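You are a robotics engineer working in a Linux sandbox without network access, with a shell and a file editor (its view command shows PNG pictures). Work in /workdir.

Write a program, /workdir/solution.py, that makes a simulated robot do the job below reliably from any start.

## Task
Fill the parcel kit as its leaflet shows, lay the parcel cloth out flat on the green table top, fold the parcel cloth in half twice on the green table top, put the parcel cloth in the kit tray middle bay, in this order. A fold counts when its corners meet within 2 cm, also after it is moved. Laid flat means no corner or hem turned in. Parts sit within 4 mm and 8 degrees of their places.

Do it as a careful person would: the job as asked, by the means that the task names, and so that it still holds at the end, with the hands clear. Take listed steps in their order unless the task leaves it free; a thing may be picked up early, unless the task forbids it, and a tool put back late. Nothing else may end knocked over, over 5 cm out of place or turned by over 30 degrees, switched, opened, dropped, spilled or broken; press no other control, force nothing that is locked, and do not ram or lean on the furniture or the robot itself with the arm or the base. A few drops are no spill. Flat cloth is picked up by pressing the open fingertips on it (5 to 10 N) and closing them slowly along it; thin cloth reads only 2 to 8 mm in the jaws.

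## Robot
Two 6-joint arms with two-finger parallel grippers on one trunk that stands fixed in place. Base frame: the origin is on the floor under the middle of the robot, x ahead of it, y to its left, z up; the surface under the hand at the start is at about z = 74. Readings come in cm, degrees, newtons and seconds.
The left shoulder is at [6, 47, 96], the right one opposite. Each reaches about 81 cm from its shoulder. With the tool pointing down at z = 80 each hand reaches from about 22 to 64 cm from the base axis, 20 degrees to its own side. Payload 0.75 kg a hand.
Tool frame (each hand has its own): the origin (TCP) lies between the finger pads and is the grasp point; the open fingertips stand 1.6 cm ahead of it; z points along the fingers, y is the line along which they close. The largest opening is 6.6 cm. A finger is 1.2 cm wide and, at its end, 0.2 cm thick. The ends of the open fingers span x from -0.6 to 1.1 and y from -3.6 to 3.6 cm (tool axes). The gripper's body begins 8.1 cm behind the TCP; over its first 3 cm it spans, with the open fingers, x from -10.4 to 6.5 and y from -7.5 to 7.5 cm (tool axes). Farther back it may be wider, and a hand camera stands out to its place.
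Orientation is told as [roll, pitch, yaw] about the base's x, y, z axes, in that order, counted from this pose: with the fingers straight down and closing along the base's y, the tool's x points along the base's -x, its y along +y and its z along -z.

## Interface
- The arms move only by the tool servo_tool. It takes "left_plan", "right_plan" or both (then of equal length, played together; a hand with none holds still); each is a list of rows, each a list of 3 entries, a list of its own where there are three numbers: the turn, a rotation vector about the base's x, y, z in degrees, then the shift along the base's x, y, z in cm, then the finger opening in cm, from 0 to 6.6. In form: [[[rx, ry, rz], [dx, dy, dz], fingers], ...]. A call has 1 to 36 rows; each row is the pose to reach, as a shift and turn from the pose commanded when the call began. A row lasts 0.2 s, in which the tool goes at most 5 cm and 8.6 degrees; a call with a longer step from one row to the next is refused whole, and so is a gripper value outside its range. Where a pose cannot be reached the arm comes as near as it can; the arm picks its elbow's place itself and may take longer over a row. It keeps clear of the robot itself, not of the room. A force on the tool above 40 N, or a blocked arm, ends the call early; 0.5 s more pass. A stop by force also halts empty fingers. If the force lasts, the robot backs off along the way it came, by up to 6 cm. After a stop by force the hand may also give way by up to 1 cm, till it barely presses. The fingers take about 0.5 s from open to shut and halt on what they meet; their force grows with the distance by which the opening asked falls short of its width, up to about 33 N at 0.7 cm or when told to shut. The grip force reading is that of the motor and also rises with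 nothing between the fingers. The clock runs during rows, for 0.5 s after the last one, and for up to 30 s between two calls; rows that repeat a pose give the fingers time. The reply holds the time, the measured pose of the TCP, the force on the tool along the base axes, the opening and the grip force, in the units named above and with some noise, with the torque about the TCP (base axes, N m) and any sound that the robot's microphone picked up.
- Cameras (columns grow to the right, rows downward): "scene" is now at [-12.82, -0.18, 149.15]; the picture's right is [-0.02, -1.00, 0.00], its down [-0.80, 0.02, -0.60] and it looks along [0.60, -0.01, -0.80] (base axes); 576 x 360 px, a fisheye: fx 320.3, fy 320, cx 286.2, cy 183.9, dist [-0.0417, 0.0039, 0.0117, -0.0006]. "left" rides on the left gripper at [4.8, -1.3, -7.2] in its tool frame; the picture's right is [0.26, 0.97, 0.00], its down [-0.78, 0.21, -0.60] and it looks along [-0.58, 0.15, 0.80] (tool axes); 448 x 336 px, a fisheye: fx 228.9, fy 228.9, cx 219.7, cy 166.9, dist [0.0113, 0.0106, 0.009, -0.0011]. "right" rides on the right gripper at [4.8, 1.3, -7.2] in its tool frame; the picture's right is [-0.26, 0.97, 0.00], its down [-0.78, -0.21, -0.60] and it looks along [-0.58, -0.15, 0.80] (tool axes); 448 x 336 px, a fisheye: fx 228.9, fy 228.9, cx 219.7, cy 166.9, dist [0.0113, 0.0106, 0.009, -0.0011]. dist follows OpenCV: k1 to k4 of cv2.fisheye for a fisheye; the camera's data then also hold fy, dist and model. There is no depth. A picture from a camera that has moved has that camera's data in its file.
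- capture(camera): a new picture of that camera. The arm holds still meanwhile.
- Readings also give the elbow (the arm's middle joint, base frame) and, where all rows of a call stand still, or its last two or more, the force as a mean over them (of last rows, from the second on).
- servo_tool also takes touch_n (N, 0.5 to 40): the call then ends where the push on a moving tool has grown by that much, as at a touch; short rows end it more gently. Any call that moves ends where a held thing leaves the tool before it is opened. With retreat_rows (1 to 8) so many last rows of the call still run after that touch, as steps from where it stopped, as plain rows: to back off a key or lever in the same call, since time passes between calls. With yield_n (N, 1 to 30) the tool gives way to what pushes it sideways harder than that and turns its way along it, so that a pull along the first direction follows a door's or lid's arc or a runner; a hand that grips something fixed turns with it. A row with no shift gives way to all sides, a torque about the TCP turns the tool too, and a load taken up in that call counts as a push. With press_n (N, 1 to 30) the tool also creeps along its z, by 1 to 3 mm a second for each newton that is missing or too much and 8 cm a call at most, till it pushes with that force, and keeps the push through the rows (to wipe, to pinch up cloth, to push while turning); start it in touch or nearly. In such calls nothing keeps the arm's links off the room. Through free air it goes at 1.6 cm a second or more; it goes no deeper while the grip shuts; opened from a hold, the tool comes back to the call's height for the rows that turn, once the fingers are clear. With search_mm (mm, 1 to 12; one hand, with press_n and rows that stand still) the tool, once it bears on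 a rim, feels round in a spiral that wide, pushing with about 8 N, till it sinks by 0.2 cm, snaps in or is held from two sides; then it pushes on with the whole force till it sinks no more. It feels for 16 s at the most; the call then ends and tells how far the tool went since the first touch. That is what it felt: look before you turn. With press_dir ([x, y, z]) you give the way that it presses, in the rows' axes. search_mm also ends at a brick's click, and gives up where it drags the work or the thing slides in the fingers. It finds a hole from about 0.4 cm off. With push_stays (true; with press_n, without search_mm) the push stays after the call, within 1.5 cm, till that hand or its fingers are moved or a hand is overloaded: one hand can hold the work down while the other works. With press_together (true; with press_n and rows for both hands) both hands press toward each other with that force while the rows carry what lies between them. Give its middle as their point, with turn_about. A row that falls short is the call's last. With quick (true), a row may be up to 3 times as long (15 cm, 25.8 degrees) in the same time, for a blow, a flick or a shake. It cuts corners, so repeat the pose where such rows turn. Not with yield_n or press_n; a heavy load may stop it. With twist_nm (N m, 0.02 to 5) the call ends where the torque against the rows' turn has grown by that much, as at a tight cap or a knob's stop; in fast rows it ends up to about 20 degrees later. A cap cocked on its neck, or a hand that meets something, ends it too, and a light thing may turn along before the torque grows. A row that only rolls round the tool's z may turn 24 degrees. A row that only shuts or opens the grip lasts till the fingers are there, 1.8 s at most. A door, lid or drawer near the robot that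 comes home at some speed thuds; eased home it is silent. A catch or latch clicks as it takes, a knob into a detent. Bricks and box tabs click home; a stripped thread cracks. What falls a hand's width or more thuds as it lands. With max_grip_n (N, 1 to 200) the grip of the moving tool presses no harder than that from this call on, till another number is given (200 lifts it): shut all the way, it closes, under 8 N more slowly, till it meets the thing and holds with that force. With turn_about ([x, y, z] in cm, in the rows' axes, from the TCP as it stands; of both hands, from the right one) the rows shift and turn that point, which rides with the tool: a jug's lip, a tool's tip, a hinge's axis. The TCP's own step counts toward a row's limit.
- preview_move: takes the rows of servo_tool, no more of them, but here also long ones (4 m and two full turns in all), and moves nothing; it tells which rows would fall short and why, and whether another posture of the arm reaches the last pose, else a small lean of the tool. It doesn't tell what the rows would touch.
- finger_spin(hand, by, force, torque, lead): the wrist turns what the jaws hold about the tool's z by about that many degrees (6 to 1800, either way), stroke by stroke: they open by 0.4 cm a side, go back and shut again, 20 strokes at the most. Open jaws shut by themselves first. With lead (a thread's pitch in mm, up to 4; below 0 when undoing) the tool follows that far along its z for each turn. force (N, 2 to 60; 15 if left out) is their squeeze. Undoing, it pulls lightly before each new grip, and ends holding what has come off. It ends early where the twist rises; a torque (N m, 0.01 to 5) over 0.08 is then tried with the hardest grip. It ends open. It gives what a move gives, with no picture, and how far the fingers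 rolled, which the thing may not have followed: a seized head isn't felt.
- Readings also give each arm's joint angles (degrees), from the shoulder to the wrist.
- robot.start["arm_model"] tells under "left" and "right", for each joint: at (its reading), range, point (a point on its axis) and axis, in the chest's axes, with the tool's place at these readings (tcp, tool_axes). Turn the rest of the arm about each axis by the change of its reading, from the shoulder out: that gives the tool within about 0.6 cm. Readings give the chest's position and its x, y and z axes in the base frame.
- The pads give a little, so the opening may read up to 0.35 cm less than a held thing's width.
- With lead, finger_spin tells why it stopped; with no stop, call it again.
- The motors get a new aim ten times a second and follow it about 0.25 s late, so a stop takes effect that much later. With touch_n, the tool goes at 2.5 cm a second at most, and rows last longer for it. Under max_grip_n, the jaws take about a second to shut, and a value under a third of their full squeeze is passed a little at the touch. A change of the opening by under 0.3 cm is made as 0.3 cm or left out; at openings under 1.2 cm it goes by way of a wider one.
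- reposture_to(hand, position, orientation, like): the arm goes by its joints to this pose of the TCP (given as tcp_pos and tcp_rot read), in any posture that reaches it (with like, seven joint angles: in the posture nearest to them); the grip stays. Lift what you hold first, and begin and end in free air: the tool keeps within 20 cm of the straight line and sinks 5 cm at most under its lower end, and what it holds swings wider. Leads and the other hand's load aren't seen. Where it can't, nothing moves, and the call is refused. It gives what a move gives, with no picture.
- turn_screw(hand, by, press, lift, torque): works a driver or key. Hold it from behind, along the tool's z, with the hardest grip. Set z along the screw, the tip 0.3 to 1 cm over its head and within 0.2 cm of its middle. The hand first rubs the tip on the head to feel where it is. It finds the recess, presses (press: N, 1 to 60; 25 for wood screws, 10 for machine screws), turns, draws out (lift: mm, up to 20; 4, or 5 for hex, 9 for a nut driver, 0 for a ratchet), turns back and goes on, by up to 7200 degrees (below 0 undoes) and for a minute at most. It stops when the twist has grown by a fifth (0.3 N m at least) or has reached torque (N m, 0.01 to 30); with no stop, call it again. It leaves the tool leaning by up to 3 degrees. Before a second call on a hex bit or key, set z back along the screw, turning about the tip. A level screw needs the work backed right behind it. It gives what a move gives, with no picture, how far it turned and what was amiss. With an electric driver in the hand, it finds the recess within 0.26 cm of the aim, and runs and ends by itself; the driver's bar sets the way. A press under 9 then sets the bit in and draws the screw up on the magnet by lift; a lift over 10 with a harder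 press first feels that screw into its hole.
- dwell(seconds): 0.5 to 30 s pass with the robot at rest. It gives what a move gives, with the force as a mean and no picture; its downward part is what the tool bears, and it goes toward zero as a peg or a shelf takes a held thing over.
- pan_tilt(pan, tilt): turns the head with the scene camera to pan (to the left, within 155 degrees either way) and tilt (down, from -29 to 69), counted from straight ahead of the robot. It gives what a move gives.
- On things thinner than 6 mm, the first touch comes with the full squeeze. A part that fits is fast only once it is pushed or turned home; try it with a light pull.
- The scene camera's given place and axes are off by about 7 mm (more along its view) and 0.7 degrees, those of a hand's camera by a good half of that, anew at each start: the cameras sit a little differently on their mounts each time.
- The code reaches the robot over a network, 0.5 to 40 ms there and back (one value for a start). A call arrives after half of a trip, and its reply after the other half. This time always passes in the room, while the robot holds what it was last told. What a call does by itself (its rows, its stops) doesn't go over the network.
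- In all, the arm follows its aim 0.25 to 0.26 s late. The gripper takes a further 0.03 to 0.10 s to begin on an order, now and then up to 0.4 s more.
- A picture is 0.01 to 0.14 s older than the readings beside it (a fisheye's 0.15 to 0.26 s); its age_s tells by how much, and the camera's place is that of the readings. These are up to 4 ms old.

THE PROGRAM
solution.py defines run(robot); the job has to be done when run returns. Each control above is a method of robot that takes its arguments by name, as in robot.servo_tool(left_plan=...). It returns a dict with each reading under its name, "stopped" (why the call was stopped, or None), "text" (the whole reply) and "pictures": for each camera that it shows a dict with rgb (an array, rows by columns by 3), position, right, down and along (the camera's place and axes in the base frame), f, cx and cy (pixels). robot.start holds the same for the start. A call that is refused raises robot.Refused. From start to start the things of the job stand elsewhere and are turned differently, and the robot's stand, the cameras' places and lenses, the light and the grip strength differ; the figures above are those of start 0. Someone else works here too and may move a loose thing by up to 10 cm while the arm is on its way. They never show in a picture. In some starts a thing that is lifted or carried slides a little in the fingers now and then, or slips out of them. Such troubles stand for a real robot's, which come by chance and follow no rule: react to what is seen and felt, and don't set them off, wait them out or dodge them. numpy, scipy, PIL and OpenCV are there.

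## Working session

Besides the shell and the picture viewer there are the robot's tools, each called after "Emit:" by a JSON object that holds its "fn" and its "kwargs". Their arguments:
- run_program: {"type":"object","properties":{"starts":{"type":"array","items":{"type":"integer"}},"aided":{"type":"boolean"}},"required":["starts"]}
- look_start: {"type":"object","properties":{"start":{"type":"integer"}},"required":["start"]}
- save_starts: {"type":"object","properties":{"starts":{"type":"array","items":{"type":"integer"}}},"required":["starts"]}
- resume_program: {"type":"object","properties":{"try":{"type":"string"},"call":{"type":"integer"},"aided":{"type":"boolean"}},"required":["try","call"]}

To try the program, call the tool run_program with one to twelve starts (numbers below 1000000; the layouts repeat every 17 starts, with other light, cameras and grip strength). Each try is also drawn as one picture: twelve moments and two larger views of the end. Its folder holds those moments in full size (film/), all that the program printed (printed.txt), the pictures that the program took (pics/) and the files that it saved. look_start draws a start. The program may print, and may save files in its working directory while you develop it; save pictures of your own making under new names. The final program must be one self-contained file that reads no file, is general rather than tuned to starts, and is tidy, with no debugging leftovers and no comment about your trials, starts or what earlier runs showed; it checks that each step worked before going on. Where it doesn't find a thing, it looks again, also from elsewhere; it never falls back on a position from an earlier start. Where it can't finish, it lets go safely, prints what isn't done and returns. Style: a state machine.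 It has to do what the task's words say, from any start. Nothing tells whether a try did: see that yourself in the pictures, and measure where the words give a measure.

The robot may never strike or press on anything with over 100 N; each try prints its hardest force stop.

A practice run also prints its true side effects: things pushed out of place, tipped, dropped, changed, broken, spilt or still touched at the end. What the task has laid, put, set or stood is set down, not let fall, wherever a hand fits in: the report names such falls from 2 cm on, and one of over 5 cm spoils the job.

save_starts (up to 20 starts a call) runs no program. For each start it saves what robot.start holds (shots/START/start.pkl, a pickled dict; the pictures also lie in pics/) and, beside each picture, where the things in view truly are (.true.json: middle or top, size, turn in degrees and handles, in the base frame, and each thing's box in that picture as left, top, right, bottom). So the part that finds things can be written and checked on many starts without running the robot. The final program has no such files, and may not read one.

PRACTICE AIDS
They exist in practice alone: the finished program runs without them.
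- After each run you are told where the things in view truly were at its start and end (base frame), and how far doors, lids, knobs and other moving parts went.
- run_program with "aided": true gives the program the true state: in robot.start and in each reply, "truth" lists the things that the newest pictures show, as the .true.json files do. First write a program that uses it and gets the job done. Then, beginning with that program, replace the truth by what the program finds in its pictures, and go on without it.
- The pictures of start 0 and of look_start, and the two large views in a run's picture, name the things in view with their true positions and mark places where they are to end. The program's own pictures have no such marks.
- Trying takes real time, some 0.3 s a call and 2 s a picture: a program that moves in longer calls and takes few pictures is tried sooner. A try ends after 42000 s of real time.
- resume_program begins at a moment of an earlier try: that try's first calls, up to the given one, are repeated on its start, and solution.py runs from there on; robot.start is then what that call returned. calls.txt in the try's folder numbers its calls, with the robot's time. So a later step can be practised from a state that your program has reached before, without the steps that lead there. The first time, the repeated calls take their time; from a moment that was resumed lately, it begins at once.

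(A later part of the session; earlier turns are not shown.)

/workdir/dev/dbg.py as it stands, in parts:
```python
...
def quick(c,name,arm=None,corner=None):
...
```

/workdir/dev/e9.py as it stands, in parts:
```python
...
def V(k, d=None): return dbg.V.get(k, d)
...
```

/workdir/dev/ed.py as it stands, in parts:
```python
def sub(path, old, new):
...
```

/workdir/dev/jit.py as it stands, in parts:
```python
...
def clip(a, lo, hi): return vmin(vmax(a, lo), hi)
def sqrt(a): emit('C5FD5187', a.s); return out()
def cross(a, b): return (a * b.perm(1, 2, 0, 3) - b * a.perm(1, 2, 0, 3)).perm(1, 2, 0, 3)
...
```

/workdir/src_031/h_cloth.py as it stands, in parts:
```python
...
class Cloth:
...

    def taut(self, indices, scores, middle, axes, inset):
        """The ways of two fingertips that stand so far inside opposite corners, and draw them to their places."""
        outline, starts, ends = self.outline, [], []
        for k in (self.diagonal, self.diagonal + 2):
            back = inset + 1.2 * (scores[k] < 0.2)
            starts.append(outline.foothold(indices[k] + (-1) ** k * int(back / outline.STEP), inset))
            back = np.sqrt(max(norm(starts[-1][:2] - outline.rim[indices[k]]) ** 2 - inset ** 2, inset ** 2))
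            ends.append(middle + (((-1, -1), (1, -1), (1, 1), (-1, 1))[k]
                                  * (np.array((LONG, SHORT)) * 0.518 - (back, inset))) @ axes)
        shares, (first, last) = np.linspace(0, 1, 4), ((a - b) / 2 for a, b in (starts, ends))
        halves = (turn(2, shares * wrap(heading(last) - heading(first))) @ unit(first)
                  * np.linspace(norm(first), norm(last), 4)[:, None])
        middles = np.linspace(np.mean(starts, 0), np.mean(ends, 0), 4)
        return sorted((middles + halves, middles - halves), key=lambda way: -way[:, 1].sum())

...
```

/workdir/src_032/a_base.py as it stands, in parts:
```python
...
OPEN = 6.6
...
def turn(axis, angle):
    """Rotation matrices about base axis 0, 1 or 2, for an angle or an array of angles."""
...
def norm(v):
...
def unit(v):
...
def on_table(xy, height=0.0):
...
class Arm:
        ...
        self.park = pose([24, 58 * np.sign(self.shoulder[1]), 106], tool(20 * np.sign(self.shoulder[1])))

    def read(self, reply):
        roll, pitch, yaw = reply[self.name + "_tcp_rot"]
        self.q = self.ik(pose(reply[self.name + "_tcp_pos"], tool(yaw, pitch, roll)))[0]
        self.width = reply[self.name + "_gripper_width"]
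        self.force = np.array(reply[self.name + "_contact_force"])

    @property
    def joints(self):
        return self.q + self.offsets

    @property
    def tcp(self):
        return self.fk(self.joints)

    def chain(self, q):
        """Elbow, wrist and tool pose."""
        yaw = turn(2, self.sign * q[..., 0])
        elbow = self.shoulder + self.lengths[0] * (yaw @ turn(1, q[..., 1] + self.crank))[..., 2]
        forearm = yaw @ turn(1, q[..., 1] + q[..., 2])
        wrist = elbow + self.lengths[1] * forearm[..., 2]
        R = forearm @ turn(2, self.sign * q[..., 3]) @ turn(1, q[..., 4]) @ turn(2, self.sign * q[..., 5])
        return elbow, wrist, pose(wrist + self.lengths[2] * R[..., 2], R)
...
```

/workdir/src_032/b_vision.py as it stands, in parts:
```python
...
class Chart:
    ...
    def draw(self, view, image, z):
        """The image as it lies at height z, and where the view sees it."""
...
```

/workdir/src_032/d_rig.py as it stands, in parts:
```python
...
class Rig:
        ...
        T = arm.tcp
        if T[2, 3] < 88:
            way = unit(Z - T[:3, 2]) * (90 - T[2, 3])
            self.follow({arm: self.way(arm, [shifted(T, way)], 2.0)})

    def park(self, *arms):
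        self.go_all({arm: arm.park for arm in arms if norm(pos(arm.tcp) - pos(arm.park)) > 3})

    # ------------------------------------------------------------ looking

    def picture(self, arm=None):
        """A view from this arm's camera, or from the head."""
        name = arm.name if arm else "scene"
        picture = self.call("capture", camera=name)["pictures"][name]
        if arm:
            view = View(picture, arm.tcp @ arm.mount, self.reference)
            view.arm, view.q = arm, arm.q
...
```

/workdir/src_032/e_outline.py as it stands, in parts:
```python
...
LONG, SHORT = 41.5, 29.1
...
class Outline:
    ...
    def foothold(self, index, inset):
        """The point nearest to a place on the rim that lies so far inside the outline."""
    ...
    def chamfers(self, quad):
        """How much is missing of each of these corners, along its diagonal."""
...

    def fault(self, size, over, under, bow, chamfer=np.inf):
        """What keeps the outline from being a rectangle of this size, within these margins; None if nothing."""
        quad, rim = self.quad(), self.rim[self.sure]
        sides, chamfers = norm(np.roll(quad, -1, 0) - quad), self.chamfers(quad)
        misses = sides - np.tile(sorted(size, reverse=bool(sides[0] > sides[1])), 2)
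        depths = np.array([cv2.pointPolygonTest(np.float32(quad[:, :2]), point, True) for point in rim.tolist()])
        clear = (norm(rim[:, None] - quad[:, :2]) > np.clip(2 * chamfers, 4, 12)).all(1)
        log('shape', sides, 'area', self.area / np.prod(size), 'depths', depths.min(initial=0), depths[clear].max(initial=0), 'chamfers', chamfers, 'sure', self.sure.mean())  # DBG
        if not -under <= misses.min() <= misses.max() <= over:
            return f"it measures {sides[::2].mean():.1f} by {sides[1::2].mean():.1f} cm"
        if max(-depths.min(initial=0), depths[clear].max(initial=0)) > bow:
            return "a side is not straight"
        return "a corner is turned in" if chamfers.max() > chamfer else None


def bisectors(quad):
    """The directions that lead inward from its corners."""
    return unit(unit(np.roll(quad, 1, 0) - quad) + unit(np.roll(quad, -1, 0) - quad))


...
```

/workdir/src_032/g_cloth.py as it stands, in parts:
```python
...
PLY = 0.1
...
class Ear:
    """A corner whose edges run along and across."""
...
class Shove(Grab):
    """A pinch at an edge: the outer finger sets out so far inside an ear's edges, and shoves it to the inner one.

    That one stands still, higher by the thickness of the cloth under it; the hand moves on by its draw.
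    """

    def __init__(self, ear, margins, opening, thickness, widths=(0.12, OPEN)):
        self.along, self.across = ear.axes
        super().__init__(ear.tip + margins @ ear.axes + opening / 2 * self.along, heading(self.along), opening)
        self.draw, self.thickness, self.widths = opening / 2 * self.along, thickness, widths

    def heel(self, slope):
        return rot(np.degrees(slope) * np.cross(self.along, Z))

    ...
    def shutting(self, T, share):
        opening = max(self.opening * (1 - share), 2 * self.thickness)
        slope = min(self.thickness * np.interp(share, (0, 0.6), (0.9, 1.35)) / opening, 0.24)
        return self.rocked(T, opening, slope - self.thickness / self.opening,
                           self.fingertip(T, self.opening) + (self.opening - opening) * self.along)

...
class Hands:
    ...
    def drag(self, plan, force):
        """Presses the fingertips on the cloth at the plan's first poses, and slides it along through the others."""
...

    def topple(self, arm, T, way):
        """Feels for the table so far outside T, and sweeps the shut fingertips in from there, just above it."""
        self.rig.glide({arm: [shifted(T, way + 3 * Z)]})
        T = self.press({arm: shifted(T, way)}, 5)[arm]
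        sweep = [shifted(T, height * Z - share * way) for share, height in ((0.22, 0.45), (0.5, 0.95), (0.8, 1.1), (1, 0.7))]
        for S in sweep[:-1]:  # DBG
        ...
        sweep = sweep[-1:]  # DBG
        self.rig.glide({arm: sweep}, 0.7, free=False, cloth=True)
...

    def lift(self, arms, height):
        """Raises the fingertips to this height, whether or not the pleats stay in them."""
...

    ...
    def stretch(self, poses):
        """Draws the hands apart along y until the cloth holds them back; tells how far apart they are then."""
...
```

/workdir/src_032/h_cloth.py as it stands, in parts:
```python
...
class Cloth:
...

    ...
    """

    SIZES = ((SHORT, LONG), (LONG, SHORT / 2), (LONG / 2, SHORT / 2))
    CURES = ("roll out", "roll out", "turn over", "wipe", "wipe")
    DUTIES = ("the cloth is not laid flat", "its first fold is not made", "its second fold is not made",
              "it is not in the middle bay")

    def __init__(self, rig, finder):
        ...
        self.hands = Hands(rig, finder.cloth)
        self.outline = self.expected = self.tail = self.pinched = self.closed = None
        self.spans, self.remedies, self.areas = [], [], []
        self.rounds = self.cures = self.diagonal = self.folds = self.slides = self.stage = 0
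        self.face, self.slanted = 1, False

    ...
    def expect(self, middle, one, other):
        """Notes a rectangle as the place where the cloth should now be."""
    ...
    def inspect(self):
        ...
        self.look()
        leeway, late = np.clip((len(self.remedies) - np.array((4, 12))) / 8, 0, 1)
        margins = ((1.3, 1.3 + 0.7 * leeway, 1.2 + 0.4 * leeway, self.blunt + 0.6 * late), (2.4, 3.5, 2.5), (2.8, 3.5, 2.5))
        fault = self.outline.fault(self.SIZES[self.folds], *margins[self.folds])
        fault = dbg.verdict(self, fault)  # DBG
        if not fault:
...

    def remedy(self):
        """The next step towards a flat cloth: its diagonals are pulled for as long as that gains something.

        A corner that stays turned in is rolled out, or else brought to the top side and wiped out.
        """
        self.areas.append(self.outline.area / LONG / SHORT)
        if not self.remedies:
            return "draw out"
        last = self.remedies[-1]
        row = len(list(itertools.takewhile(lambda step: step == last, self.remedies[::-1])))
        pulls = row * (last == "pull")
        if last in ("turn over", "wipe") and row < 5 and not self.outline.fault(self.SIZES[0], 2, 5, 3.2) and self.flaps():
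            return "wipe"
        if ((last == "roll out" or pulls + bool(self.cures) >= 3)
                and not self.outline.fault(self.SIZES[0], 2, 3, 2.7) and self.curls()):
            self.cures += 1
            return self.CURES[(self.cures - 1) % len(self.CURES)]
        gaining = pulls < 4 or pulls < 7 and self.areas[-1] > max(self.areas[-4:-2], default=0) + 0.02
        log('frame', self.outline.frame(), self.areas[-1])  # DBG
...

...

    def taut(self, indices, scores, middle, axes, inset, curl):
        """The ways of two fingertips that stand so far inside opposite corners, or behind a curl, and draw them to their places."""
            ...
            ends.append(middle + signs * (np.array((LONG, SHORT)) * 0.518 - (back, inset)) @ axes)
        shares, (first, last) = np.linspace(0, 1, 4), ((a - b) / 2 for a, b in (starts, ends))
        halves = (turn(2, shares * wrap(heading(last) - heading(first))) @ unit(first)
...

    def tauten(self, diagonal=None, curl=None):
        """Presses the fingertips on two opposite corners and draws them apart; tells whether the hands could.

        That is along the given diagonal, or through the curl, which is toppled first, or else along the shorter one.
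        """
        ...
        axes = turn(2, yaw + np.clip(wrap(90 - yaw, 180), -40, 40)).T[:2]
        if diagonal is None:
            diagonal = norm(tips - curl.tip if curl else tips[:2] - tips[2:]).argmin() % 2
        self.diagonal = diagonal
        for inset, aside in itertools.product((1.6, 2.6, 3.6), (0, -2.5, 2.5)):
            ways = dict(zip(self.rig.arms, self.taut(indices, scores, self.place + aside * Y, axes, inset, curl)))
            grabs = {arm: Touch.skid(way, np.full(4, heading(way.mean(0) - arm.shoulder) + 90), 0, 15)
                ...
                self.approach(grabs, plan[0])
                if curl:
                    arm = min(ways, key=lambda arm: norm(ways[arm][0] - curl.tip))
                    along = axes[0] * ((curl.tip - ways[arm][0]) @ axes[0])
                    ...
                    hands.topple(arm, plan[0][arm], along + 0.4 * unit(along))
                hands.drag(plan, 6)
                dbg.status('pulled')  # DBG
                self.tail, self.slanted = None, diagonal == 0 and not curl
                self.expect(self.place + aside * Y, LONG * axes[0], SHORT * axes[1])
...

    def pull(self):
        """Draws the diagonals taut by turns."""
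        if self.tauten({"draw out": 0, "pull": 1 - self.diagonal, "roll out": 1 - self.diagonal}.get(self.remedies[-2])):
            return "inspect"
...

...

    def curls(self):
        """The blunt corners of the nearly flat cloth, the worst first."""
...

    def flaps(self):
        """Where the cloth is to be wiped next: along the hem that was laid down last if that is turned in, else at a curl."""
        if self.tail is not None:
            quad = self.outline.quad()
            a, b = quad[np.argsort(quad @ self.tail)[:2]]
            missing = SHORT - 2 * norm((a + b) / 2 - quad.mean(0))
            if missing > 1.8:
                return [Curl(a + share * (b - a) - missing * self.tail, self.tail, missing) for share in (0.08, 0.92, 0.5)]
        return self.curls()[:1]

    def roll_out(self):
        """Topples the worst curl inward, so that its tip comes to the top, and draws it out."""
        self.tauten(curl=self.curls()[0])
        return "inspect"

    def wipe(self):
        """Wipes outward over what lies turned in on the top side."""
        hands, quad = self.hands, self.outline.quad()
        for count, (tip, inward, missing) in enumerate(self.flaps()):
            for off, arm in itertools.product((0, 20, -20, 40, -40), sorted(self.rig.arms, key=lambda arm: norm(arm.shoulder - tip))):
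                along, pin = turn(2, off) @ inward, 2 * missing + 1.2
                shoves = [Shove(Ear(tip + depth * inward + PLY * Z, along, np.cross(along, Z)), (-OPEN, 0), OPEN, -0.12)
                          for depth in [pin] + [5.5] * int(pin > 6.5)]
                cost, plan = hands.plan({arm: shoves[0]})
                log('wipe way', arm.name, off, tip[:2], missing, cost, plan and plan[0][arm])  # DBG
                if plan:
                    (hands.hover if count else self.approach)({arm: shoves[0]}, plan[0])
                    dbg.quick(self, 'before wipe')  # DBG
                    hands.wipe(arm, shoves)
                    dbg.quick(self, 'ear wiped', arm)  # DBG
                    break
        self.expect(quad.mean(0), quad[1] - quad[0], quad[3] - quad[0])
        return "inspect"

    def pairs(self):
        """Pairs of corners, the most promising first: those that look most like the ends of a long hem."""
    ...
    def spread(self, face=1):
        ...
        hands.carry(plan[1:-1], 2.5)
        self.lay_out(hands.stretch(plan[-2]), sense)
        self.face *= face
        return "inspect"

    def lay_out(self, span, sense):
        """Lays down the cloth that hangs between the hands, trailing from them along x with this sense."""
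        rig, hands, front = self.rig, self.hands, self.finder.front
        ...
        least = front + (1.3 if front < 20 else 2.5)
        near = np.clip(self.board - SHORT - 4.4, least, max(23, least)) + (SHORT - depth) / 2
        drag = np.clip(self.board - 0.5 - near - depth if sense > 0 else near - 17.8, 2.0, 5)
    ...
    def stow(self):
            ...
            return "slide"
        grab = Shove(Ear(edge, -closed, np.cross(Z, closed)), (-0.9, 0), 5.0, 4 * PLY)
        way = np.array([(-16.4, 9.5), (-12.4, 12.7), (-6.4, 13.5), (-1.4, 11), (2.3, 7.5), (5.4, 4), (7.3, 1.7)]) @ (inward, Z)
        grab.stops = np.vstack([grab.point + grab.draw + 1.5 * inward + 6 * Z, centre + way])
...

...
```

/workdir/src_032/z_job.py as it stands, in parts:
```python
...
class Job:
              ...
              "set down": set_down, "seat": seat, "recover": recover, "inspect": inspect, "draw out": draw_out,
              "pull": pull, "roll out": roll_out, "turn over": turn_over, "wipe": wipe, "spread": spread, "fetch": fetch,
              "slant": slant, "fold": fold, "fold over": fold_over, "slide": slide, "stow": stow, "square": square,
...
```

View /workdir/pics/a.png

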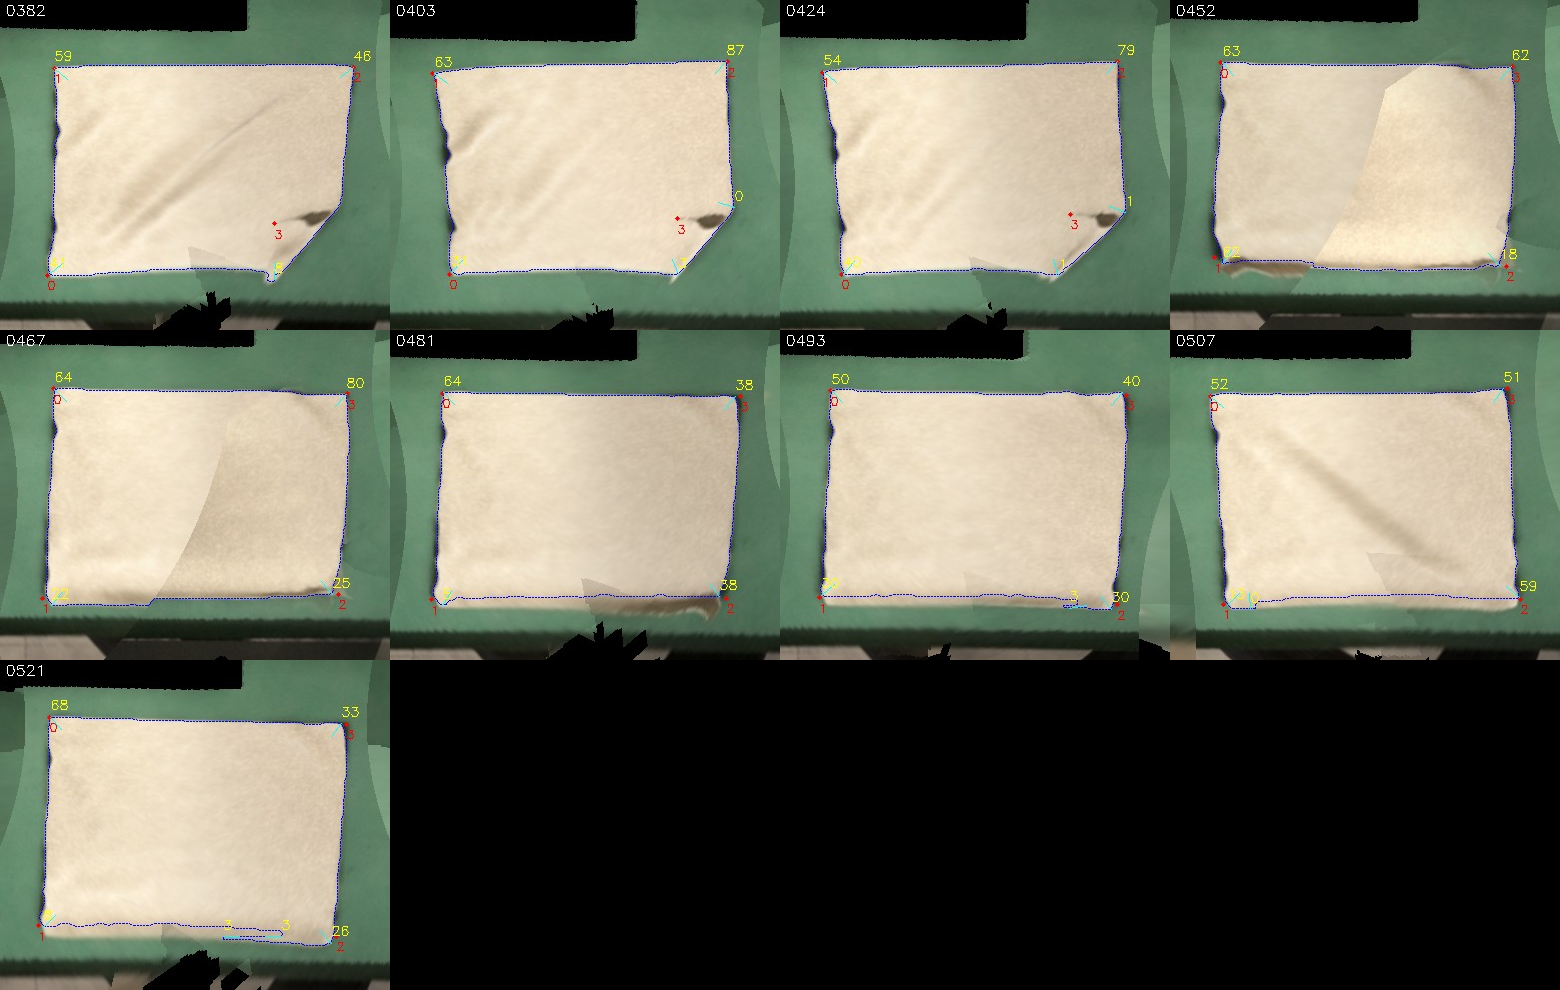

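```bash
cd /workdir/runs; for d in 032_start185 031_start151 030_start151 029_start134 026_start117 025_start100; do echo == $d; grep -a "XP verdict 0" $d/log.txt | head -7 | sed -E 's/XP verdict 0 .*worst//; s/open.*\((.*)\)/| \1/' | cut -c1-150; done; cd ../dev; python3 t70.py 032 3 "185:368,382,403" 2>&1 | tail -1; cp ../pics/a.png ../pics/b.png; python3 t70.py 031 3 "151:435,449,463,474" 2>&1 | tail -1; python3 -c "
from PIL import Image; import numpy as np
a,b=[np.array(Image.open('/workdir/pics/%s.png'%k)) for k in 'ab']; Image.fromarray(np.hstack([b[:,:600],a[:,:800]])).save('/workdir/pics/c.png')"
```

```text
== 032_start185
[324 641]  19.8 ((6.00 11.20) (9.90 15.60) (6.90 10.10) (10.70 16.60)) z (0.10 0.30 0.10 1.90) | 
[340 676]  10.8 ((5.30 3.40) (9.00 4.40) (2.60 -0.90) (6.40 8.70)) z (0.10 0.20 0.10 0.20) | draw out
[354 704]  12.0 ((4.10 -0.30) (10.60 5.50) (1.40 -3.70) (7.90 8.90)) z (0.10 0.10 0.10 0.30) | draw out pull
[368 732]  11.3 ((1.20 0.70) (0.60 0.00) (0.50 0.70) (6.40 9.30)) z (0.10 0.10 0.10 0.30) | draw out pull pull
[382 758]  12.8 ((0.10 -0.40) (0.40 0.10) (-0.30 -0.40) (7.70 10.30)) z (0.30 0.10 0.10 0.20) | draw out pull pull pull
[403 798]  11.1 ((1.00 0.80) (0.40 -0.20) (0.60 0.60) (7.20 8.50)) z (0.40 0.10 0.10 0.20) | draw out pull pull pull roll out
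[424 839]  11.2 ((0.90 1.00) (0.20 -0.40) (0.70 0.60) (7.70 8.10)) z (0.50 0.10 0.10 0.20) | draw out pull pull pull roll out roll out
== 031_start151
[391 798]  19.8 ((6.00 11.20) (9.90 15.60) (6.90 10.10) (10.70 16.60)) z (0.10 0.30 0.10 1.90) | 
[407 832]  10.8 ((5.40 4.10) (8.80 4.20) (2.40 -0.80) (5.90 9.00)) z (0.20 0.10 0.10 0.50) | draw out
[421 860]  17.8 ((5.30 0.40) (5.00 0.40) (0.30 0.80) (10.30 14.50)) z (0.10 0.10 0.20 0.30) | draw out pull
[435 887]  12.6 ((1.70 2.90) (-0.40 -1.00) (2.00 1.80) (7.10 10.40)) z (0.20 0.10 0.10 0.20) | draw out pull pull
[449 912]  12.9 ((0.10 -0.20) (0.20 0.00) (-0.20 -0.20) (9.00 9.20)) z (0.30 0.10 0.10 0.20) | draw out pull pull pull
[463 938]  10.2 ((0.90 1.00) (0.20 -0.30) (0.70 0.70) (7.40 7.00)) z (0.40 0.10 0.10 0.20) | draw out pull pull pull pull
[474 966]  9.6 ((0.80 1.00) (0.10 -0.30) (0.70 0.80) (7.10 6.60)) z (0.40 0.10 0.10 0.20) | draw out pull pull pull pull pat
== 030_start151
== 029_start134
== 026_start117
[320 629]  19.8 ((6.00 11.20) (9.90 15.60) (6.90 10.10) (10.70 16.60)) z (0.10 0.30 0.10 1.90) | 
[335 663]  10.7 ((6.10 4.10) (9.30 3.00) (2.90 -1.60) (6.20 8.70)) z (0.10 0.20 0.10 0.20) | draw out
[348 688]  18.1 ((6.60 -1.30) (7.50 1.70) (-0.90 0.40) (11.50 14.00)) z (0.20 0.10 0.10 0.30) | draw out pull
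[361 715]  12.6 ((1.30 2.40) (-0.40 -0.90) (1.70 1.50) (5.80 11.20)) z (0.30 0.10 0.10 0.30) | draw out pull pull
[374 739]  13.6 ((0.00 -0.20) (0.20 0.10) (-0.20 -0.20) (7.90 11.00)) z (0.30 0.10 0.10 0.20) | draw out pull pull pull
[387 767]  9.3 ((0.50 1.10) (-0.30 0.60) (0.80 1.70) (6.20 6.90)) z (0.40 0.10 0.10 0.20) | draw out pull pull pull pull
[400 789]  11.5 ((-0.10 -1.10) (0.70 2.20) (-0.80 1.00) (7.80 8.50)) z (0.10 0.10 0.10 0.20) | draw out pull pull pull pull pull
== 025_start100
[325 632]  19.8 ((6.00 11.20) (9.90 15.60) (6.90 10.10) (10.70 16.60)) z (0.10 0.30 0.10 1.90) | 
[341 666]  11.2 ((5.80 4.20) (9.20 2.80) (3.30 -2.00) (6.70 9.00)) z (0.10 0.10 0.10 0.30) | draw out
[354 691]  12.1 ((3.70 -0.20) (10.10 5.10) (1.90 -3.90) (8.30 8.80)) z (0.20 0.10 0.10 0.30) | draw out pull
[367 718]  11.8 ((1.10 1.00) (0.40 -0.10) (0.70 0.80) (7.60 9.00)) z (0.20 0.10 0.10 0.30) | draw out pull pull
[384 759]  19.2 ((0.60 0.90) (-0.10 -0.30) (0.60 0.60) (12.80 14.30)) z (0.20 0.10 0.10 1.00) | draw out pull pull untuck
[397 784]  14.6 ((0.90 1.00) (0.10 -0.20) (0.70 0.80) (9.20 11.30)) z (0.20 0.10 0.10 0.20) | draw out pull pull untuck pull
[415 822]  22.1 ((0.80 1.40) (-0.20 -0.60) (1.00 0.80) (13.30 17.60)) z (0.20 0.10 0.10 0.20) | draw out pull pull untuck pull untuck
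```

View /workdir/pics/c.png

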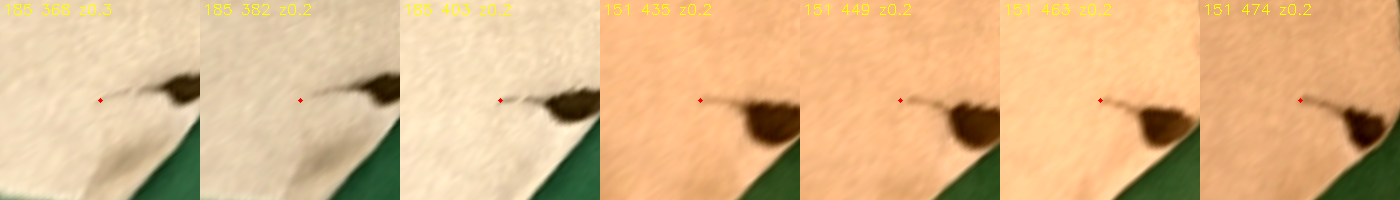

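```bash
cd /workdir/dev; cat > t91.py <<'E'
import glob,re,numpy as np
num=lambda t:[float(x) for x in re.findall(r'-?\d+\.\d*',t)]
R=[]
for f in sorted(glob.glob('/workdir/runs/02[569]_*/log.txt')+glob.glob('/workdir/runs/03[12]_*/log.txt')):
    sh=None
    for l in open(f):
        if '] shape' in l and 'chamfers' in l: sh=l
        elif 'XP verdict 0 ' in l and sh:
            sides=np.array(num(sh.split('shape')[1].split('area')[0])); ch=num(sh.split('chamfers')[1].split(']')[0]); dep=num(sh.split('depths')[1].split('cham')[0])
            e=np.reshape(num(l.split('worst')[1].split(' z ')[0])[1:],(4,2)); miss=sides-np.tile(sorted((29.2,41.2),reverse=bool(sides[0]>sides[1])),2)
            if np.abs(miss).max()<1.5 and max(ch)<2: R.append((max(ch),np.hypot(*e.T).max(),np.hypot(*e.T).argmax(),'turn over' in l,miss.min(),max(np.abs(dep)),f.split('/')[-2][:3]+':'+f.split('/')[-2][9:]))
for t in (False,True):
    print('turned',t); print('  '.join('%.2f/%.1f/c%d(%.1f)'%(r[0],r[1],r[2],r[4]) for r in sorted(R) if r[3]==t))
E
python3 t91.py
```

```text
turned False
0.11/0.6/c0(-0.6)  0.11/0.6/c2(-1.4)  0.12/1.2/c0(-1.0)  0.16/0.6/c0(-0.5)  0.20/0.8/c2(-0.7)  0.21/0.6/c2(-0.6)  0.27/0.4/c3(-1.2)  0.27/0.6/c2(-0.8)  0.30/0.6/c1(-0.0)  0.30/0.7/c0(-0.6)  0.31/2.5/c0(-1.1)  0.33/0.4/c1(-0.2)  0.33/0.8/c2(0.1)  0.35/0.4/c1(0.2)  0.37/0.6/c2(-0.0)  0.38/0.5/c1(-0.2)  0.39/0.6/c1(-0.3)  0.39/0.8/c1(-0.2)  0.39/1.5/c0(-1.1)  0.40/0.5/c1(-0.3)  0.42/0.6/c1(-0.3)  0.42/0.6/c1(-0.4)  0.43/0.4/c3(0.1)  0.43/0.5/c0(-0.5)  0.43/2.5/c0(-1.0)  0.44/0.5/c1(-0.3)  0.44/0.6/c1(-0.4)  0.45/0.4/c2(-0.4)  0.45/0.6/c2(-0.6)  0.45/0.9/c3(-1.1)  0.46/0.8/c1(-0.3)  0.47/0.4/c1(0.2)  0.47/0.6/c3(-0.9)  0.47/0.6/c2(-0.5)  0.48/0.5/c1(-0.3)  0.49/0.9/c1(-0.2)  0.50/0.6/c1(0.2)  0.50/0.6/c1(-0.2)  0.51/0.9/c3(-1.1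)  0.55/0.5/c1(0.5)  0.55/0.6/c1(0.2)  0.55/2.6/c0(-1.0)  0.60/2.9/c1(-1.2)  0.76/1.2/c1(-0.5)  0.79/0.5/c3(0.0)  0.79/1.4/c3(-1.0)  0.80/3.1/c1(-1.0)  0.84/0.5/c1(0.1)  0.90/2.8/c1(-0.7)  0.94/1.1/c1(-1.0)  0.95/1.0/c1(-0.1)  1.04/1.3/c1(-0.5)  1.11/1.4/c1(-0.6)  1.17/1.6/c1(-0.9)  1.18/1.6/c1(-0.2)  1.19/1.6/c1(0.2)  1.21/2.0/c1(-0.1)  1.24/4.2/c1(-1.0)  1.29/1.6/c1(-0.6)  1.33/2.3/c1(-0.5)  1.36/2.3/c1(-0.6)  1.37/2.6/c3(-0.2)  1.39/1.6/c1(-0.8)  1.42/2.4/c1(-0.5)  1.44/2.1/c1(-0.3)  1.49/2.6/c1(-0.7)  1.50/2.8/c1(-1.4)  1.50/4.7/c1(-0.9)  1.51/2.8/c1(-1.4)  1.51/3.1/c1(-0.2)  1.55/2.3/c1(-0.6)  1.55/2.7/c1(-0.6)  1.60/2.4/c3(-0.8)  1.60/2.5/c1(-0.4)  1.60/2.7/c1(-0.6)  1.60/3.0/c1(-0.3)  1.61/3.0/c1(-0.7)  1.62/3.2/c1(-0.2)  1.63/3.0/c1(-0.8)  1.64/3.7/c1(-0.8)  1.65/2.9/c1(-0.5)  1.66/3.9/c1(-1.0)  1.70/2.2/c1(-1.0)  1.72/3.1/c1(-0.6)  1.76/2.4/c1(-0.6)  1.80/2.2/c1(-0.9)  1.80/4.6/c1(-1.4)  1.83/5.1/c1(-1.4)  1.89/4.6/c1(-1.1)  1.90/5.1/c1(-1.4)  1.92/2.4/c2(-0.6)  1.97/4.6/c1(-0.6)
turned True
0.58/0.3/c0(-0.4)  0.81/0.6/c0(-0.4)  0.81/2.1/c1(-1.3)  0.84/3.3/c1(-0.9)  0.93/1.4/c1(-0.5)  1.07/0.6/c1(-0.2)  1.09/2.1/c2(-1.3)  1.14/1.7/c2(-0.9)  1.18/0.6/c1(-0.7)  1.23/1.5/c1(-0.4)  1.24/2.9/c0(-1.3)  1.50/0.8/c1(-0.5)  1.67/2.3/c1(-1.1)
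```

```bash
cd /workdir; cp -r src src_032b; cd dev; cat ed.py; grep -n "Curl" ../src/*.py | cut -c1-160; cat t85.py; cat t59.py | head -30
```

```text
def sub(path, old, new):
    s = open(path).read()
    assert s.count(old) == 1, (path, old, s.count(old))
    open(path, 'w').write(s.replace(old, new))
A, B, C, D, E, O, K, G, H, J = ('/workdir/src/' + n + '.py' for n in 'a_base b_vision c_calib d_rig e_find e_outline f_kit g_cloth h_cloth z_job'.split())
../src/e_outline.py:6:class Curl(NamedTuple):
../src/h_cloth.py:249:        curls = map(Curl, quad, bisectors(quad), self.outline.chamfers(quad))
../src/h_cloth.py:259:                return [Curl(a + share * (b - a) - missing * self.tail, self.tail, missing) for share in (0.08, 0.92, 0.5)]
# cures on the kinematic stand-in, driven by the state machine itself
exec(open('/workdir/dev/t22.py').read().split('for s in eval')[0])
def cut(F,ds):
    P=[]
    for k,d in enumerate(ds): P+=[F[k]+1.41*d*unit(F[k-1]-F[k]),F[k]+1.41*d*unit(F[k-3]-F[k])] if d else [F[k]]
    return np.array(P)
def both(job,*keys):
    a=step(job,'inspect'); n=a.split('>')[1].rsplit(' ',2)[0]; print(' ',a,step(job,n) if n!='fold' else '',*[got(k,f) for k,f in keys],flush=True); L.clear()
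pw=('pull way',lambda a:(a[1],a[2],a[4])); cw=('curl',lambda a:a[1:]); ww=('wipe way',lambda a:(a[1:5],a[6] is not None and tilts([a[6]]))); w=('wipe',lambda a:a[2] is not None)
for s in eval(sys.argv[1]):
    job=fake.make(G,s); R=job.rig.robot; c=job.cloth; print('==',s,'front',job.finder.front,'board %.1f wall %.1f'%(c.board,c.wall),'place',c.place[:2],flush=True)
    c.hands.stretch=lambda p:36.8
    F=rect(c.place,SHORT*X,LONG*Y); c.remedies=['draw out']+['pull']*3; c.areas=[.5,.8,.9,.95]
    R.poly=cut(F,(2.2,0,0,0)); c.expect(c.place,X*SHORT,Y*LONG); both(job,pw,cw)
    R.poly=cut(F,(0,0,1.5,0)); both(job,pw,cw)
    R.poly=cut(F,(1.6,0,0,0)); both(job,('lay',lambda a:a[1:8]))
    m=on_table(c.expected.min(0)+c.expected.max(0))*(.5,.5,1); print('  middle',m,c.tail)
    R.poly=cut(rect(m-1.5*X,(SHORT-3)*X,LONG*Y),(1.5,1.5,0,2.2)); both(job,ww,w)
    R.poly=cut(rect(m,SHORT*X,LONG*Y),(0,3.5,0,2.2)); both(job,ww,w)
    R.poly=cut(rect(m,SHORT*X,LONG*Y),(0,0,0,2.2)); both(job,ww,w)
    R.poly=cut(rect(m,SHORT*X,LONG*Y),(0,0,0,1.0)); both(job,pw)
    R.poly=F; both(job); print(c.remedies)
# the cloth states on the kinematic stand-in with a drawn cloth
exec(open('/workdir/dev/t22.py').read().split('for s in eval')[0])
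pw=lambda a:(a[1],a[2],a[3],a[5],a[6] and [tilts(p) for p in a[6]])
for s in eval(sys.argv[1]):
    job=fake.make(G,s); R=job.rig.robot; c=job.cloth; print('==',s,'front',job.finder.front,'board %.1f wall %.1f leaflet end'%(c.board,c.wall),apply(job.finder.leaflet.T,[[0,-21,0]])[0,:2],'place',c.place[:2],flush=True)
    c.hands.stretch=lambda p:36.8
    if 'heap' in sys.argv:
        t=next(t for t in R.truth if t['name']=='parcel cloth'); P=np.array(t['corners']+t['own_corners'])[:,:2]; R.poly=cv2.convexHull(np.float32(P))[:,0]
        step(job,'inspect'); print(step(job,'draw out'),got('draw way',lambda a:round(a[3],1))); w=[a for a in L if a[0]=='draw way'][-1]; L.clear()
        a,b=on_table(np.array(w[2])); R.poly=np.array([a+(-2.5,2.5,0),b+(-1.5,-2,0),b+(27,2,0),b+(24,16,0),a+(19,-6,0),a+(11,0,0),a+(3,4,0)])
        print(' ',step(job,'inspect'),step(job,'pull'),got('pull way',pw)); L.clear()
        F=rect(c.place,SHORT*X,LONG*Y); R.poly=F+[(0,0,0),(1,2,0),(0,0,0),(3,-4,0)]
        print(' ',step(job,'inspect'),step(job,'pull'),got('pull way',pw)); L.clear()
    F=rect(c.place,SHORT*X,LONG*Y); c.remedies=['draw out','pull','pull']; c.slanted=True
    G['dbg'].V['share']=float(os.environ.get('SHARE',1))
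    if 'untuck' in sys.argv:
        for k in range(4):
            d=1.1; R.poly=np.array([*F[:k],F[k]+1.41*d*unit(F[k-1]-F[k]),F[k]+1.41*d*unit(F[k-3]-F[k]),*F[k+1:]]); c.remedies=['draw out','pull','pull']; c.expect(c.place,X*SHORT,Y*LONG)
            print('  ',step(job,'inspect')[:15],step(job,'pat'),got('pat way',lambda a:(a[1],a[2],a[4])),end=''); L.clear()
        print()
    if 'fold' in sys.argv:
        R.poly=F; c.expect(c.place,X*SHORT,Y*LONG)
        print(' ',step(job,'inspect'),step(job,'fold'),got('fold way',lambda a:(a[2],a[3])),end=' '); t=[a[2] for a in L if a[0]=='fold way'][-1]; L.clear()
        R.poly=rect(on_table(t)+(SHORT/4-.4)*X,15*X,42.3*Y); step(job,'inspect')
        print(step(job,'fold over'),got('fold over way',lambda a:(a[2],a[3],tilts(a[4]))),got('wipe',lambda a:(a[1],tilts([a[2]])))); L.clear()
        if c.folds!=2: continue
        R.poly=rect(on_table(c.expected.mean(0)),15.6*np.cross(Z,c.closed),21*c.closed); step(job,'inspect')
        print('   ',step(job,'stow')[:12],step(job,'slide'),got('slide way',lambda a:(a[1],a[4],a[6])),got('dragged',lambda a:round(a[1][0][2])),end=' '); L.clear()
        if not c.slides: print(); continue
        R.poly=rect(on_table(c.expected.mean(0)),15.6*np.cross(Z,c.closed),21*c.closed); step(job,'inspect')
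```

```bash
cd /workdir/dev; sed -i 's/R.append((max(ch),/sh_=np.clip(-miss,0,1.3); R.append(((np.array(ch)*(1+.6*np.maximum(sh_,np.roll(sh_,1)))).max(),/' t91.py; python3 t91.py | tr ' ' '\n' | awk -F/ '/turned|True|False/ || ($1>0.6 && $1<2.0)' | tr '\n' ' '
```

```text
turned False 0.62/0.6/c2(-0.5) 0.64/0.9/c3(-1.1) 0.68/2.5/c0(-1.0) 0.76/0.9/c3(-1.1) 0.79/0.5/c3(0.0) 0.84/0.5/c1(0.1) 0.87/2.6/c0(-1.0) 0.97/1.2/c1(-0.5) 1.03/2.9/c1(-1.2) 1.03/1.0/c1(-0.1) 1.05/1.1/c1(-1.0) 1.13/2.8/c1(-0.7) 1.14/3.1/c1(-1.0) 1.19/1.6/c1(0.2) 1.25/1.4/c3(-1.0) 1.26/1.4/c1(-0.6) 1.27/2.0/c1(-0.1) 1.27/1.6/c1(-0.9) 1.29/1.3/c1(-0.5) 1.29/1.6/c1(-0.6) 1.36/1.6/c1(-0.2) 1.37/2.6/c3(-0.2) 1.55/1.6/c1(-0.8) 1.66/2.1/c1(-0.3) 1.69/2.8/c1(-1.4) 1.71/2.3/c1(-0.5) 1.73/3.1/c1(-0.2) 1.75/3.2/c1(-0.2) 1.84/2.3/c1(-0.6) 1.86/2.4/c1(-0.5) 1.91/3.0/c1(-0.3) 1.92/2.4/c2(-0.6) 1.95/4.2/c1(-1.0) 1.97/3.0/c1(-0.8) turned True 0.67/0.3/c0(-0.4) 0.88/0.6/c0(-0.4) 0.89/2.1/c1(-1.3) 1.07/0.6/c1(-0.2) 1.09/1.4/c1(-0.5) 1.23/1.5/c1(-0.4) 1.28/3.3/c1(-0.9) 1.68/0.6/c1(-0.7) 1.71/1.7/c2(-0.9) 1.78/2.1/c2(-1.3) 1.82/2.9/c0(-1.3) 1.96/0.8/c1(-0.5) 
```

```bash
cd /workdir/dev; cat > p1.py <<'E'
from ed import *
import re
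def cut(path,a,b,new=''):
    s=open(path).read(); i=s.index(a); j=s.index(b,i); open(path,'w').write(s[:i]+new+s[j:])
# --- shove
sub(G,'''        self.draw, self.thickness, self.widths = opening / 2 * self.along, thickness, widths
''','''        self.draw, self.thickness, self.widths = opening / 2 * self.along, thickness, widths
        self.rises = ((0, 0.6), (0.9, 1.35))
''')
sub(G,'np.interp(share, (0, 0.6), (0.9, 1.35))','np.interp(share, *self.rises)')
sub(G,'''    That one stands still, higher by the thickness of the cloth under it; the hand moves on by its draw.
''','''    That one stands still, higher by the thickness of the cloth under it; the hand moves on by its draw.
    The rises tell, for two shares of the shutting, by how many of these thicknesses it is to be higher.
''')
cut(G,'    def topple(','    def lift(')
sub(H,'''        grab = Shove(Ear(edge, -closed, np.cross(Z, closed)), (-0.9, 0), 5.0, 4 * PLY)
''','''        grab = Shove(Ear(edge, -closed, np.cross(Z, closed)), (-0.9, 0), 5.0, 2.8 * PLY)
        grab.rises = ((0.55, 0.8), (0.6, 1.3))
        grab.rises = ((0.55, 0.8), (dbg.V.get('pin', 0.6), 1.3))  # DBG
''')
# --- outline
cut(O,'    def fault(','def bisectors(','''    def bluntness(self, quad, size):
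        """The chamfers, made larger beside a side that is short, as it is where a corner is rolled under."""
        short = np.clip(-excess(quad, size), 0, 1.3)
        return self.chamfers(quad) * (1 + 0.6 * np.maximum(short, np.roll(short, 1)))

    def fault(self, size, over, under, bow, blunt=np.inf):
        """What keeps the outline from being a rectangle of this size, within these margins; None if nothing."""
        quad, rim = self.quad(), self.rim[self.sure]
        misses = excess(quad, size)
        depths = np.array([cv2.pointPolygonTest(np.float32(quad[:, :2]), point, True) for point in rim.tolist()])
        clear = (norm(rim[:, None] - quad[:, :2]) > np.clip(2 * self.chamfers(quad), 4, 12)).all(1)
        log('shape', norm(np.roll(quad, -1, 0) - quad), 'area', self.area / np.prod(size), 'depths', depths.min(initial=0), depths[clear].max(initial=0), 'chamfers', self.chamfers(quad), 'sure', self.sure.mean())  # DBG
        if not -under <= misses.min() <= misses.max() <= over:
            return f"a side is {np.abs(misses).max():.1f} cm off its length"
        if max(-depths.min(initial=0), depths[clear].max(initial=0)) > bow:
            return "a side is not straight"
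        return "a corner is turned in" if self.bluntness(quad, size).max() > blunt else None


def excess(quad, size):
    """How much longer its sides are than those of a rectangle of this size."""
    sides = norm(np.roll(quad, -1, 0) - quad)
    return sides - np.tile(sorted(size, reverse=bool(sides[0] > sides[1])), 2)


''')
# --- cloth
sub(H,'''    SIZES = ((SHORT, LONG), (LONG, SHORT / 2), (LONG / 2, SHORT / 2))
    CURES = ("roll out", "roll out", "turn over", "wipe", "wipe")
''','''    SIZES = ((SHORT, LONG), (LONG, SHORT / 2), (LONG / 2, SHORT / 2 + 1))
    CURES = ("wipe", "turn over", "wipe", "wipe")
''')
sub(H,'self.outline = self.expected = self.tail = self.pinched = self.closed = None','self.outline = self.expected = self.tail = self.hem = self.pinched = self.closed = None')
sub(H,'self.rounds = self.cures = self.diagonal','self.rounds = self.cures = self.lacking = self.diagonal')
cut(H,'    @property\n    def blunt(','    # ------------------------------------------------------------ looking','''    @property
    def margins(self):
        """How long, short, bowed and blunt the flat cloth may seem; once it is turned over, its hems stand up a little."""
        leeway, late = np.clip((len(self.remedies) - np.array((4, 14))) / 8, 0, 1)
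        over, bow, blunt = (1.3, 1.2, 1.0) if self.face > 0 else (1.8, 1.8, 1.7)
        return over, 1.3 + 0.7 * leeway, bow + 0.4 * leeway, blunt + 0.6 * late

''')
cut(H,"        leeway, late = np.clip((len(self.remedies) - np.array((4, 12)))","        fault = dbg.verdict",'''        margins = (self.margins, (2.4, 3.5, 2.5), (2.6, 3.5, 2.5))
        fault = self.outline.fault(self.SIZES[self.folds], *margins[self.folds])
''')
cut(H,'    def remedy(','        gaining = pulls','''    def remedy(self):
        """The next step towards a flat cloth: it is pulled, or wiped, for as long as that gains something.

        What stays turned in is wiped out; where that fails it lies underneath, and the cloth is turned over.
        """
        self.areas.append(self.outline.area / LONG / SHORT)
        if not self.remedies:
            return "draw out"
        last, flaps = self.remedies[-1], self.flaps()
        row = len(list(itertools.takewhile(lambda step: step == last, self.remedies[::-1])))
        pulls, lacked, self.lacking = row * (last == "pull"), self.lacking, sum(flap.missing for flap in flaps)
        log('flaps', [(f.tip[:2], f.missing) for f in flaps])  # DBG
        if flaps and (last == "turn over" or last == "wipe" and row < 4 and self.lacking < lacked - 0.5):
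            return "wipe"
        if flaps and pulls >= (2 if self.cures else 4):
            self.cures += 1
            return self.CURES[(self.cures - 1) % len(self.CURES)]
''')
cut(H,'    def taut(','        shares, (first, last)','''    def taut(self, indices, scores, middle, axes, inset):
        """The ways of two fingertips that stand so far inside opposite corners, and draw them to their places."""
        outline, starts, ends = self.outline, [], []
        for k in (self.diagonal, self.diagonal + 2):
            signs, corner = np.array(((-1, -1), (1, -1), (1, 1), (-1, 1))[k]), outline.rim[indices[k]]
            back = inset + 1.2 * (scores[k] < 0.2)
            starts.append(outline.foothold(indices[k] + (-1) ** k * int(back / outline.STEP), inset))
            back = np.sqrt(max(norm(starts[-1][:2] - corner) ** 2 - inset ** 2, inset ** 2))
            ends.append(middle + signs * (np.array((LONG, SHORT)) * 0.518 - (back, inset)) @ axes)
''')
sub(H,'def tauten(self, diagonal=None, curl=None):','def tauten(self, diagonal):')
sub(H,'That is along the given diagonal, or through the curl, which is toppled first, or else along the shorter one.','That is along the given diagonal, or else along the shorter one.')
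sub(H,'''        if diagonal is None:
            diagonal = norm(tips - curl.tip if curl else tips[:2] - tips[2:]).argmin() % 2
        self.diagonal = diagonal
''','''        self.diagonal = norm(tips[:2] - tips[2:]).argmin() if diagonal is None else diagonal
''')
sub(H,'axes, inset, curl)))','axes, inset)))')
cut(H,'                if curl:\n','                hands.drag(plan, 6)')
sub(H,'None, diagonal == 0 and not curl','None, self.diagonal == 0')
sub(H,', "roll out": 1 - self.diagonal}','}')
cut(H,'    def curls(','        self.expect(quad.mean(0), quad[1]','''    def flaps(self):
        """What is turned in of a nearly flat cloth: parts of the hem by which it was turned over, or else its blunt corners."""
        outline, size, quad = self.outline, self.SIZES[0], self.outline.quad()
        if outline.fault(size, 2.2, 3 if self.hem is None else 5.5, 3.2):
            return []
        flaps = []
        if self.hem is not None:
            a, b = quad[np.argsort(quad @ self.hem)[:2]]
            along = unit(b - a)
            outward = unit(self.hem - (self.hem @ along) * along)
            for foot in a + np.outer((0.08, 0.92, 0.5), b - a):
                rim = on_table(outline.rim) - foot
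                flaps.append(Flap(foot + SHORT * outward, -outward, SHORT - (rim @ outward)[abs(rim @ along) < 1].max(initial=0)))
        corners = map(Flap, quad, bisectors(quad), outline.chamfers(quad))
        return ([flap for flap in flaps if 1.6 < flap.missing < 7]
                or list(itertools.compress(corners, outline.bluntness(quad, size) > self.margins[3])))

    def wipe(self):
        """Wipes outward over what lies turned in on the top side, stroke by stroke from behind its tip."""
        hands, quad = self.hands, self.outline.quad()
        for count, (tip, inward, missing) in enumerate(self.flaps()):
            depths = np.linspace(2.6 * missing + 1.5, 5.5, max(1, int(0.74 * missing + 0.7)))
            for off, arm in itertools.product((0, 20, -20, 40, -40), sorted(self.rig.arms, key=lambda arm: norm(arm.shoulder - tip))):
                along = turn(2, off) @ inward
                shoves = [Shove(Ear(tip + depth * inward + PLY * Z, along, np.cross(along, Z)), (-OPEN, 0), OPEN, -0.27)
                          for depth in depths]
                cost, plan = hands.plan({arm: shoves[0]})
                log('wipe way', arm.name, off, tip[:2], missing, cost, plan and plan[0][arm], depths)  # DBG
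                if plan:
                    (hands.hover if count else self.approach)({arm: shoves[0]}, plan[0])
                    dbg.quick(self, 'before wipe')  # DBG
                    hands.wipe(arm, shoves)
                    dbg.quick(self, 'ear wiped', arm)  # DBG
                    break
''')
sub(H,'''        self.lay_out(hands.stretch(plan[-2]), sense)
        self.face *= face
''','''        self.lay_out(hands.stretch(plan[-2]), sense, 3.0 * (face < 0 and sense < 0))
        self.face, self.hem = self.face * face, -self.tail if face < 0 else None
''')
sub(H,'''    def lay_out(self, span, sense):
        """Lays down the cloth that hangs between the hands, trailing from them along x with this sense."""''','''    def lay_out(self, span, sense, nearer):
        """Lays down the cloth that hangs between the hands, trailing along x with this sense, so much nearer than as a rule."""''')
sub(H,'max(23, least)) + (SHORT - depth) / 2','max(23, least)) + (SHORT - depth) / 2 - nearer')
sub(J,'''    def roll_out(self):
        return self.cloth.roll_out()

''','')
sub(J,'''"pull": pull, "roll out": roll_out, "turn over"''','''"pull": pull, "turn over"''')
E
python3 p1.py; sed -n 1,14p ../src/e_outline.py; python3 -c "
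import numpy as np
for m in (1,1.5,1.75,1.8,2.5,3,3.2,3.7,4.3,5.7): print(m,np.linspace(2.6*m+1.5,5.5,max(1,int(.74*m+.7))).round(1))"
```

```text
# ---------------------------------------------------------------- seeing the cloth

LONG, SHORT = 41.5, 29.1


class Curl(NamedTuple):
    """Where a part that is turned in belongs, the way inward from there, and how much cloth is missing along it."""

    tip: np.ndarray
    inward: np.ndarray
    missing: float


class Corner:
1 [4.1]
1.5 [5.4]
1.75 [6.]
1.8 [6.2 5.5]
2.5 [8.  5.5]
3 [9.3 5.5]
3.2 [9.8 7.7 5.5]
3.7 [11.1  8.3  5.5]
4.3 [12.7  9.1  5.5]
5.7 [16.3 12.7  9.1  5.5]
```

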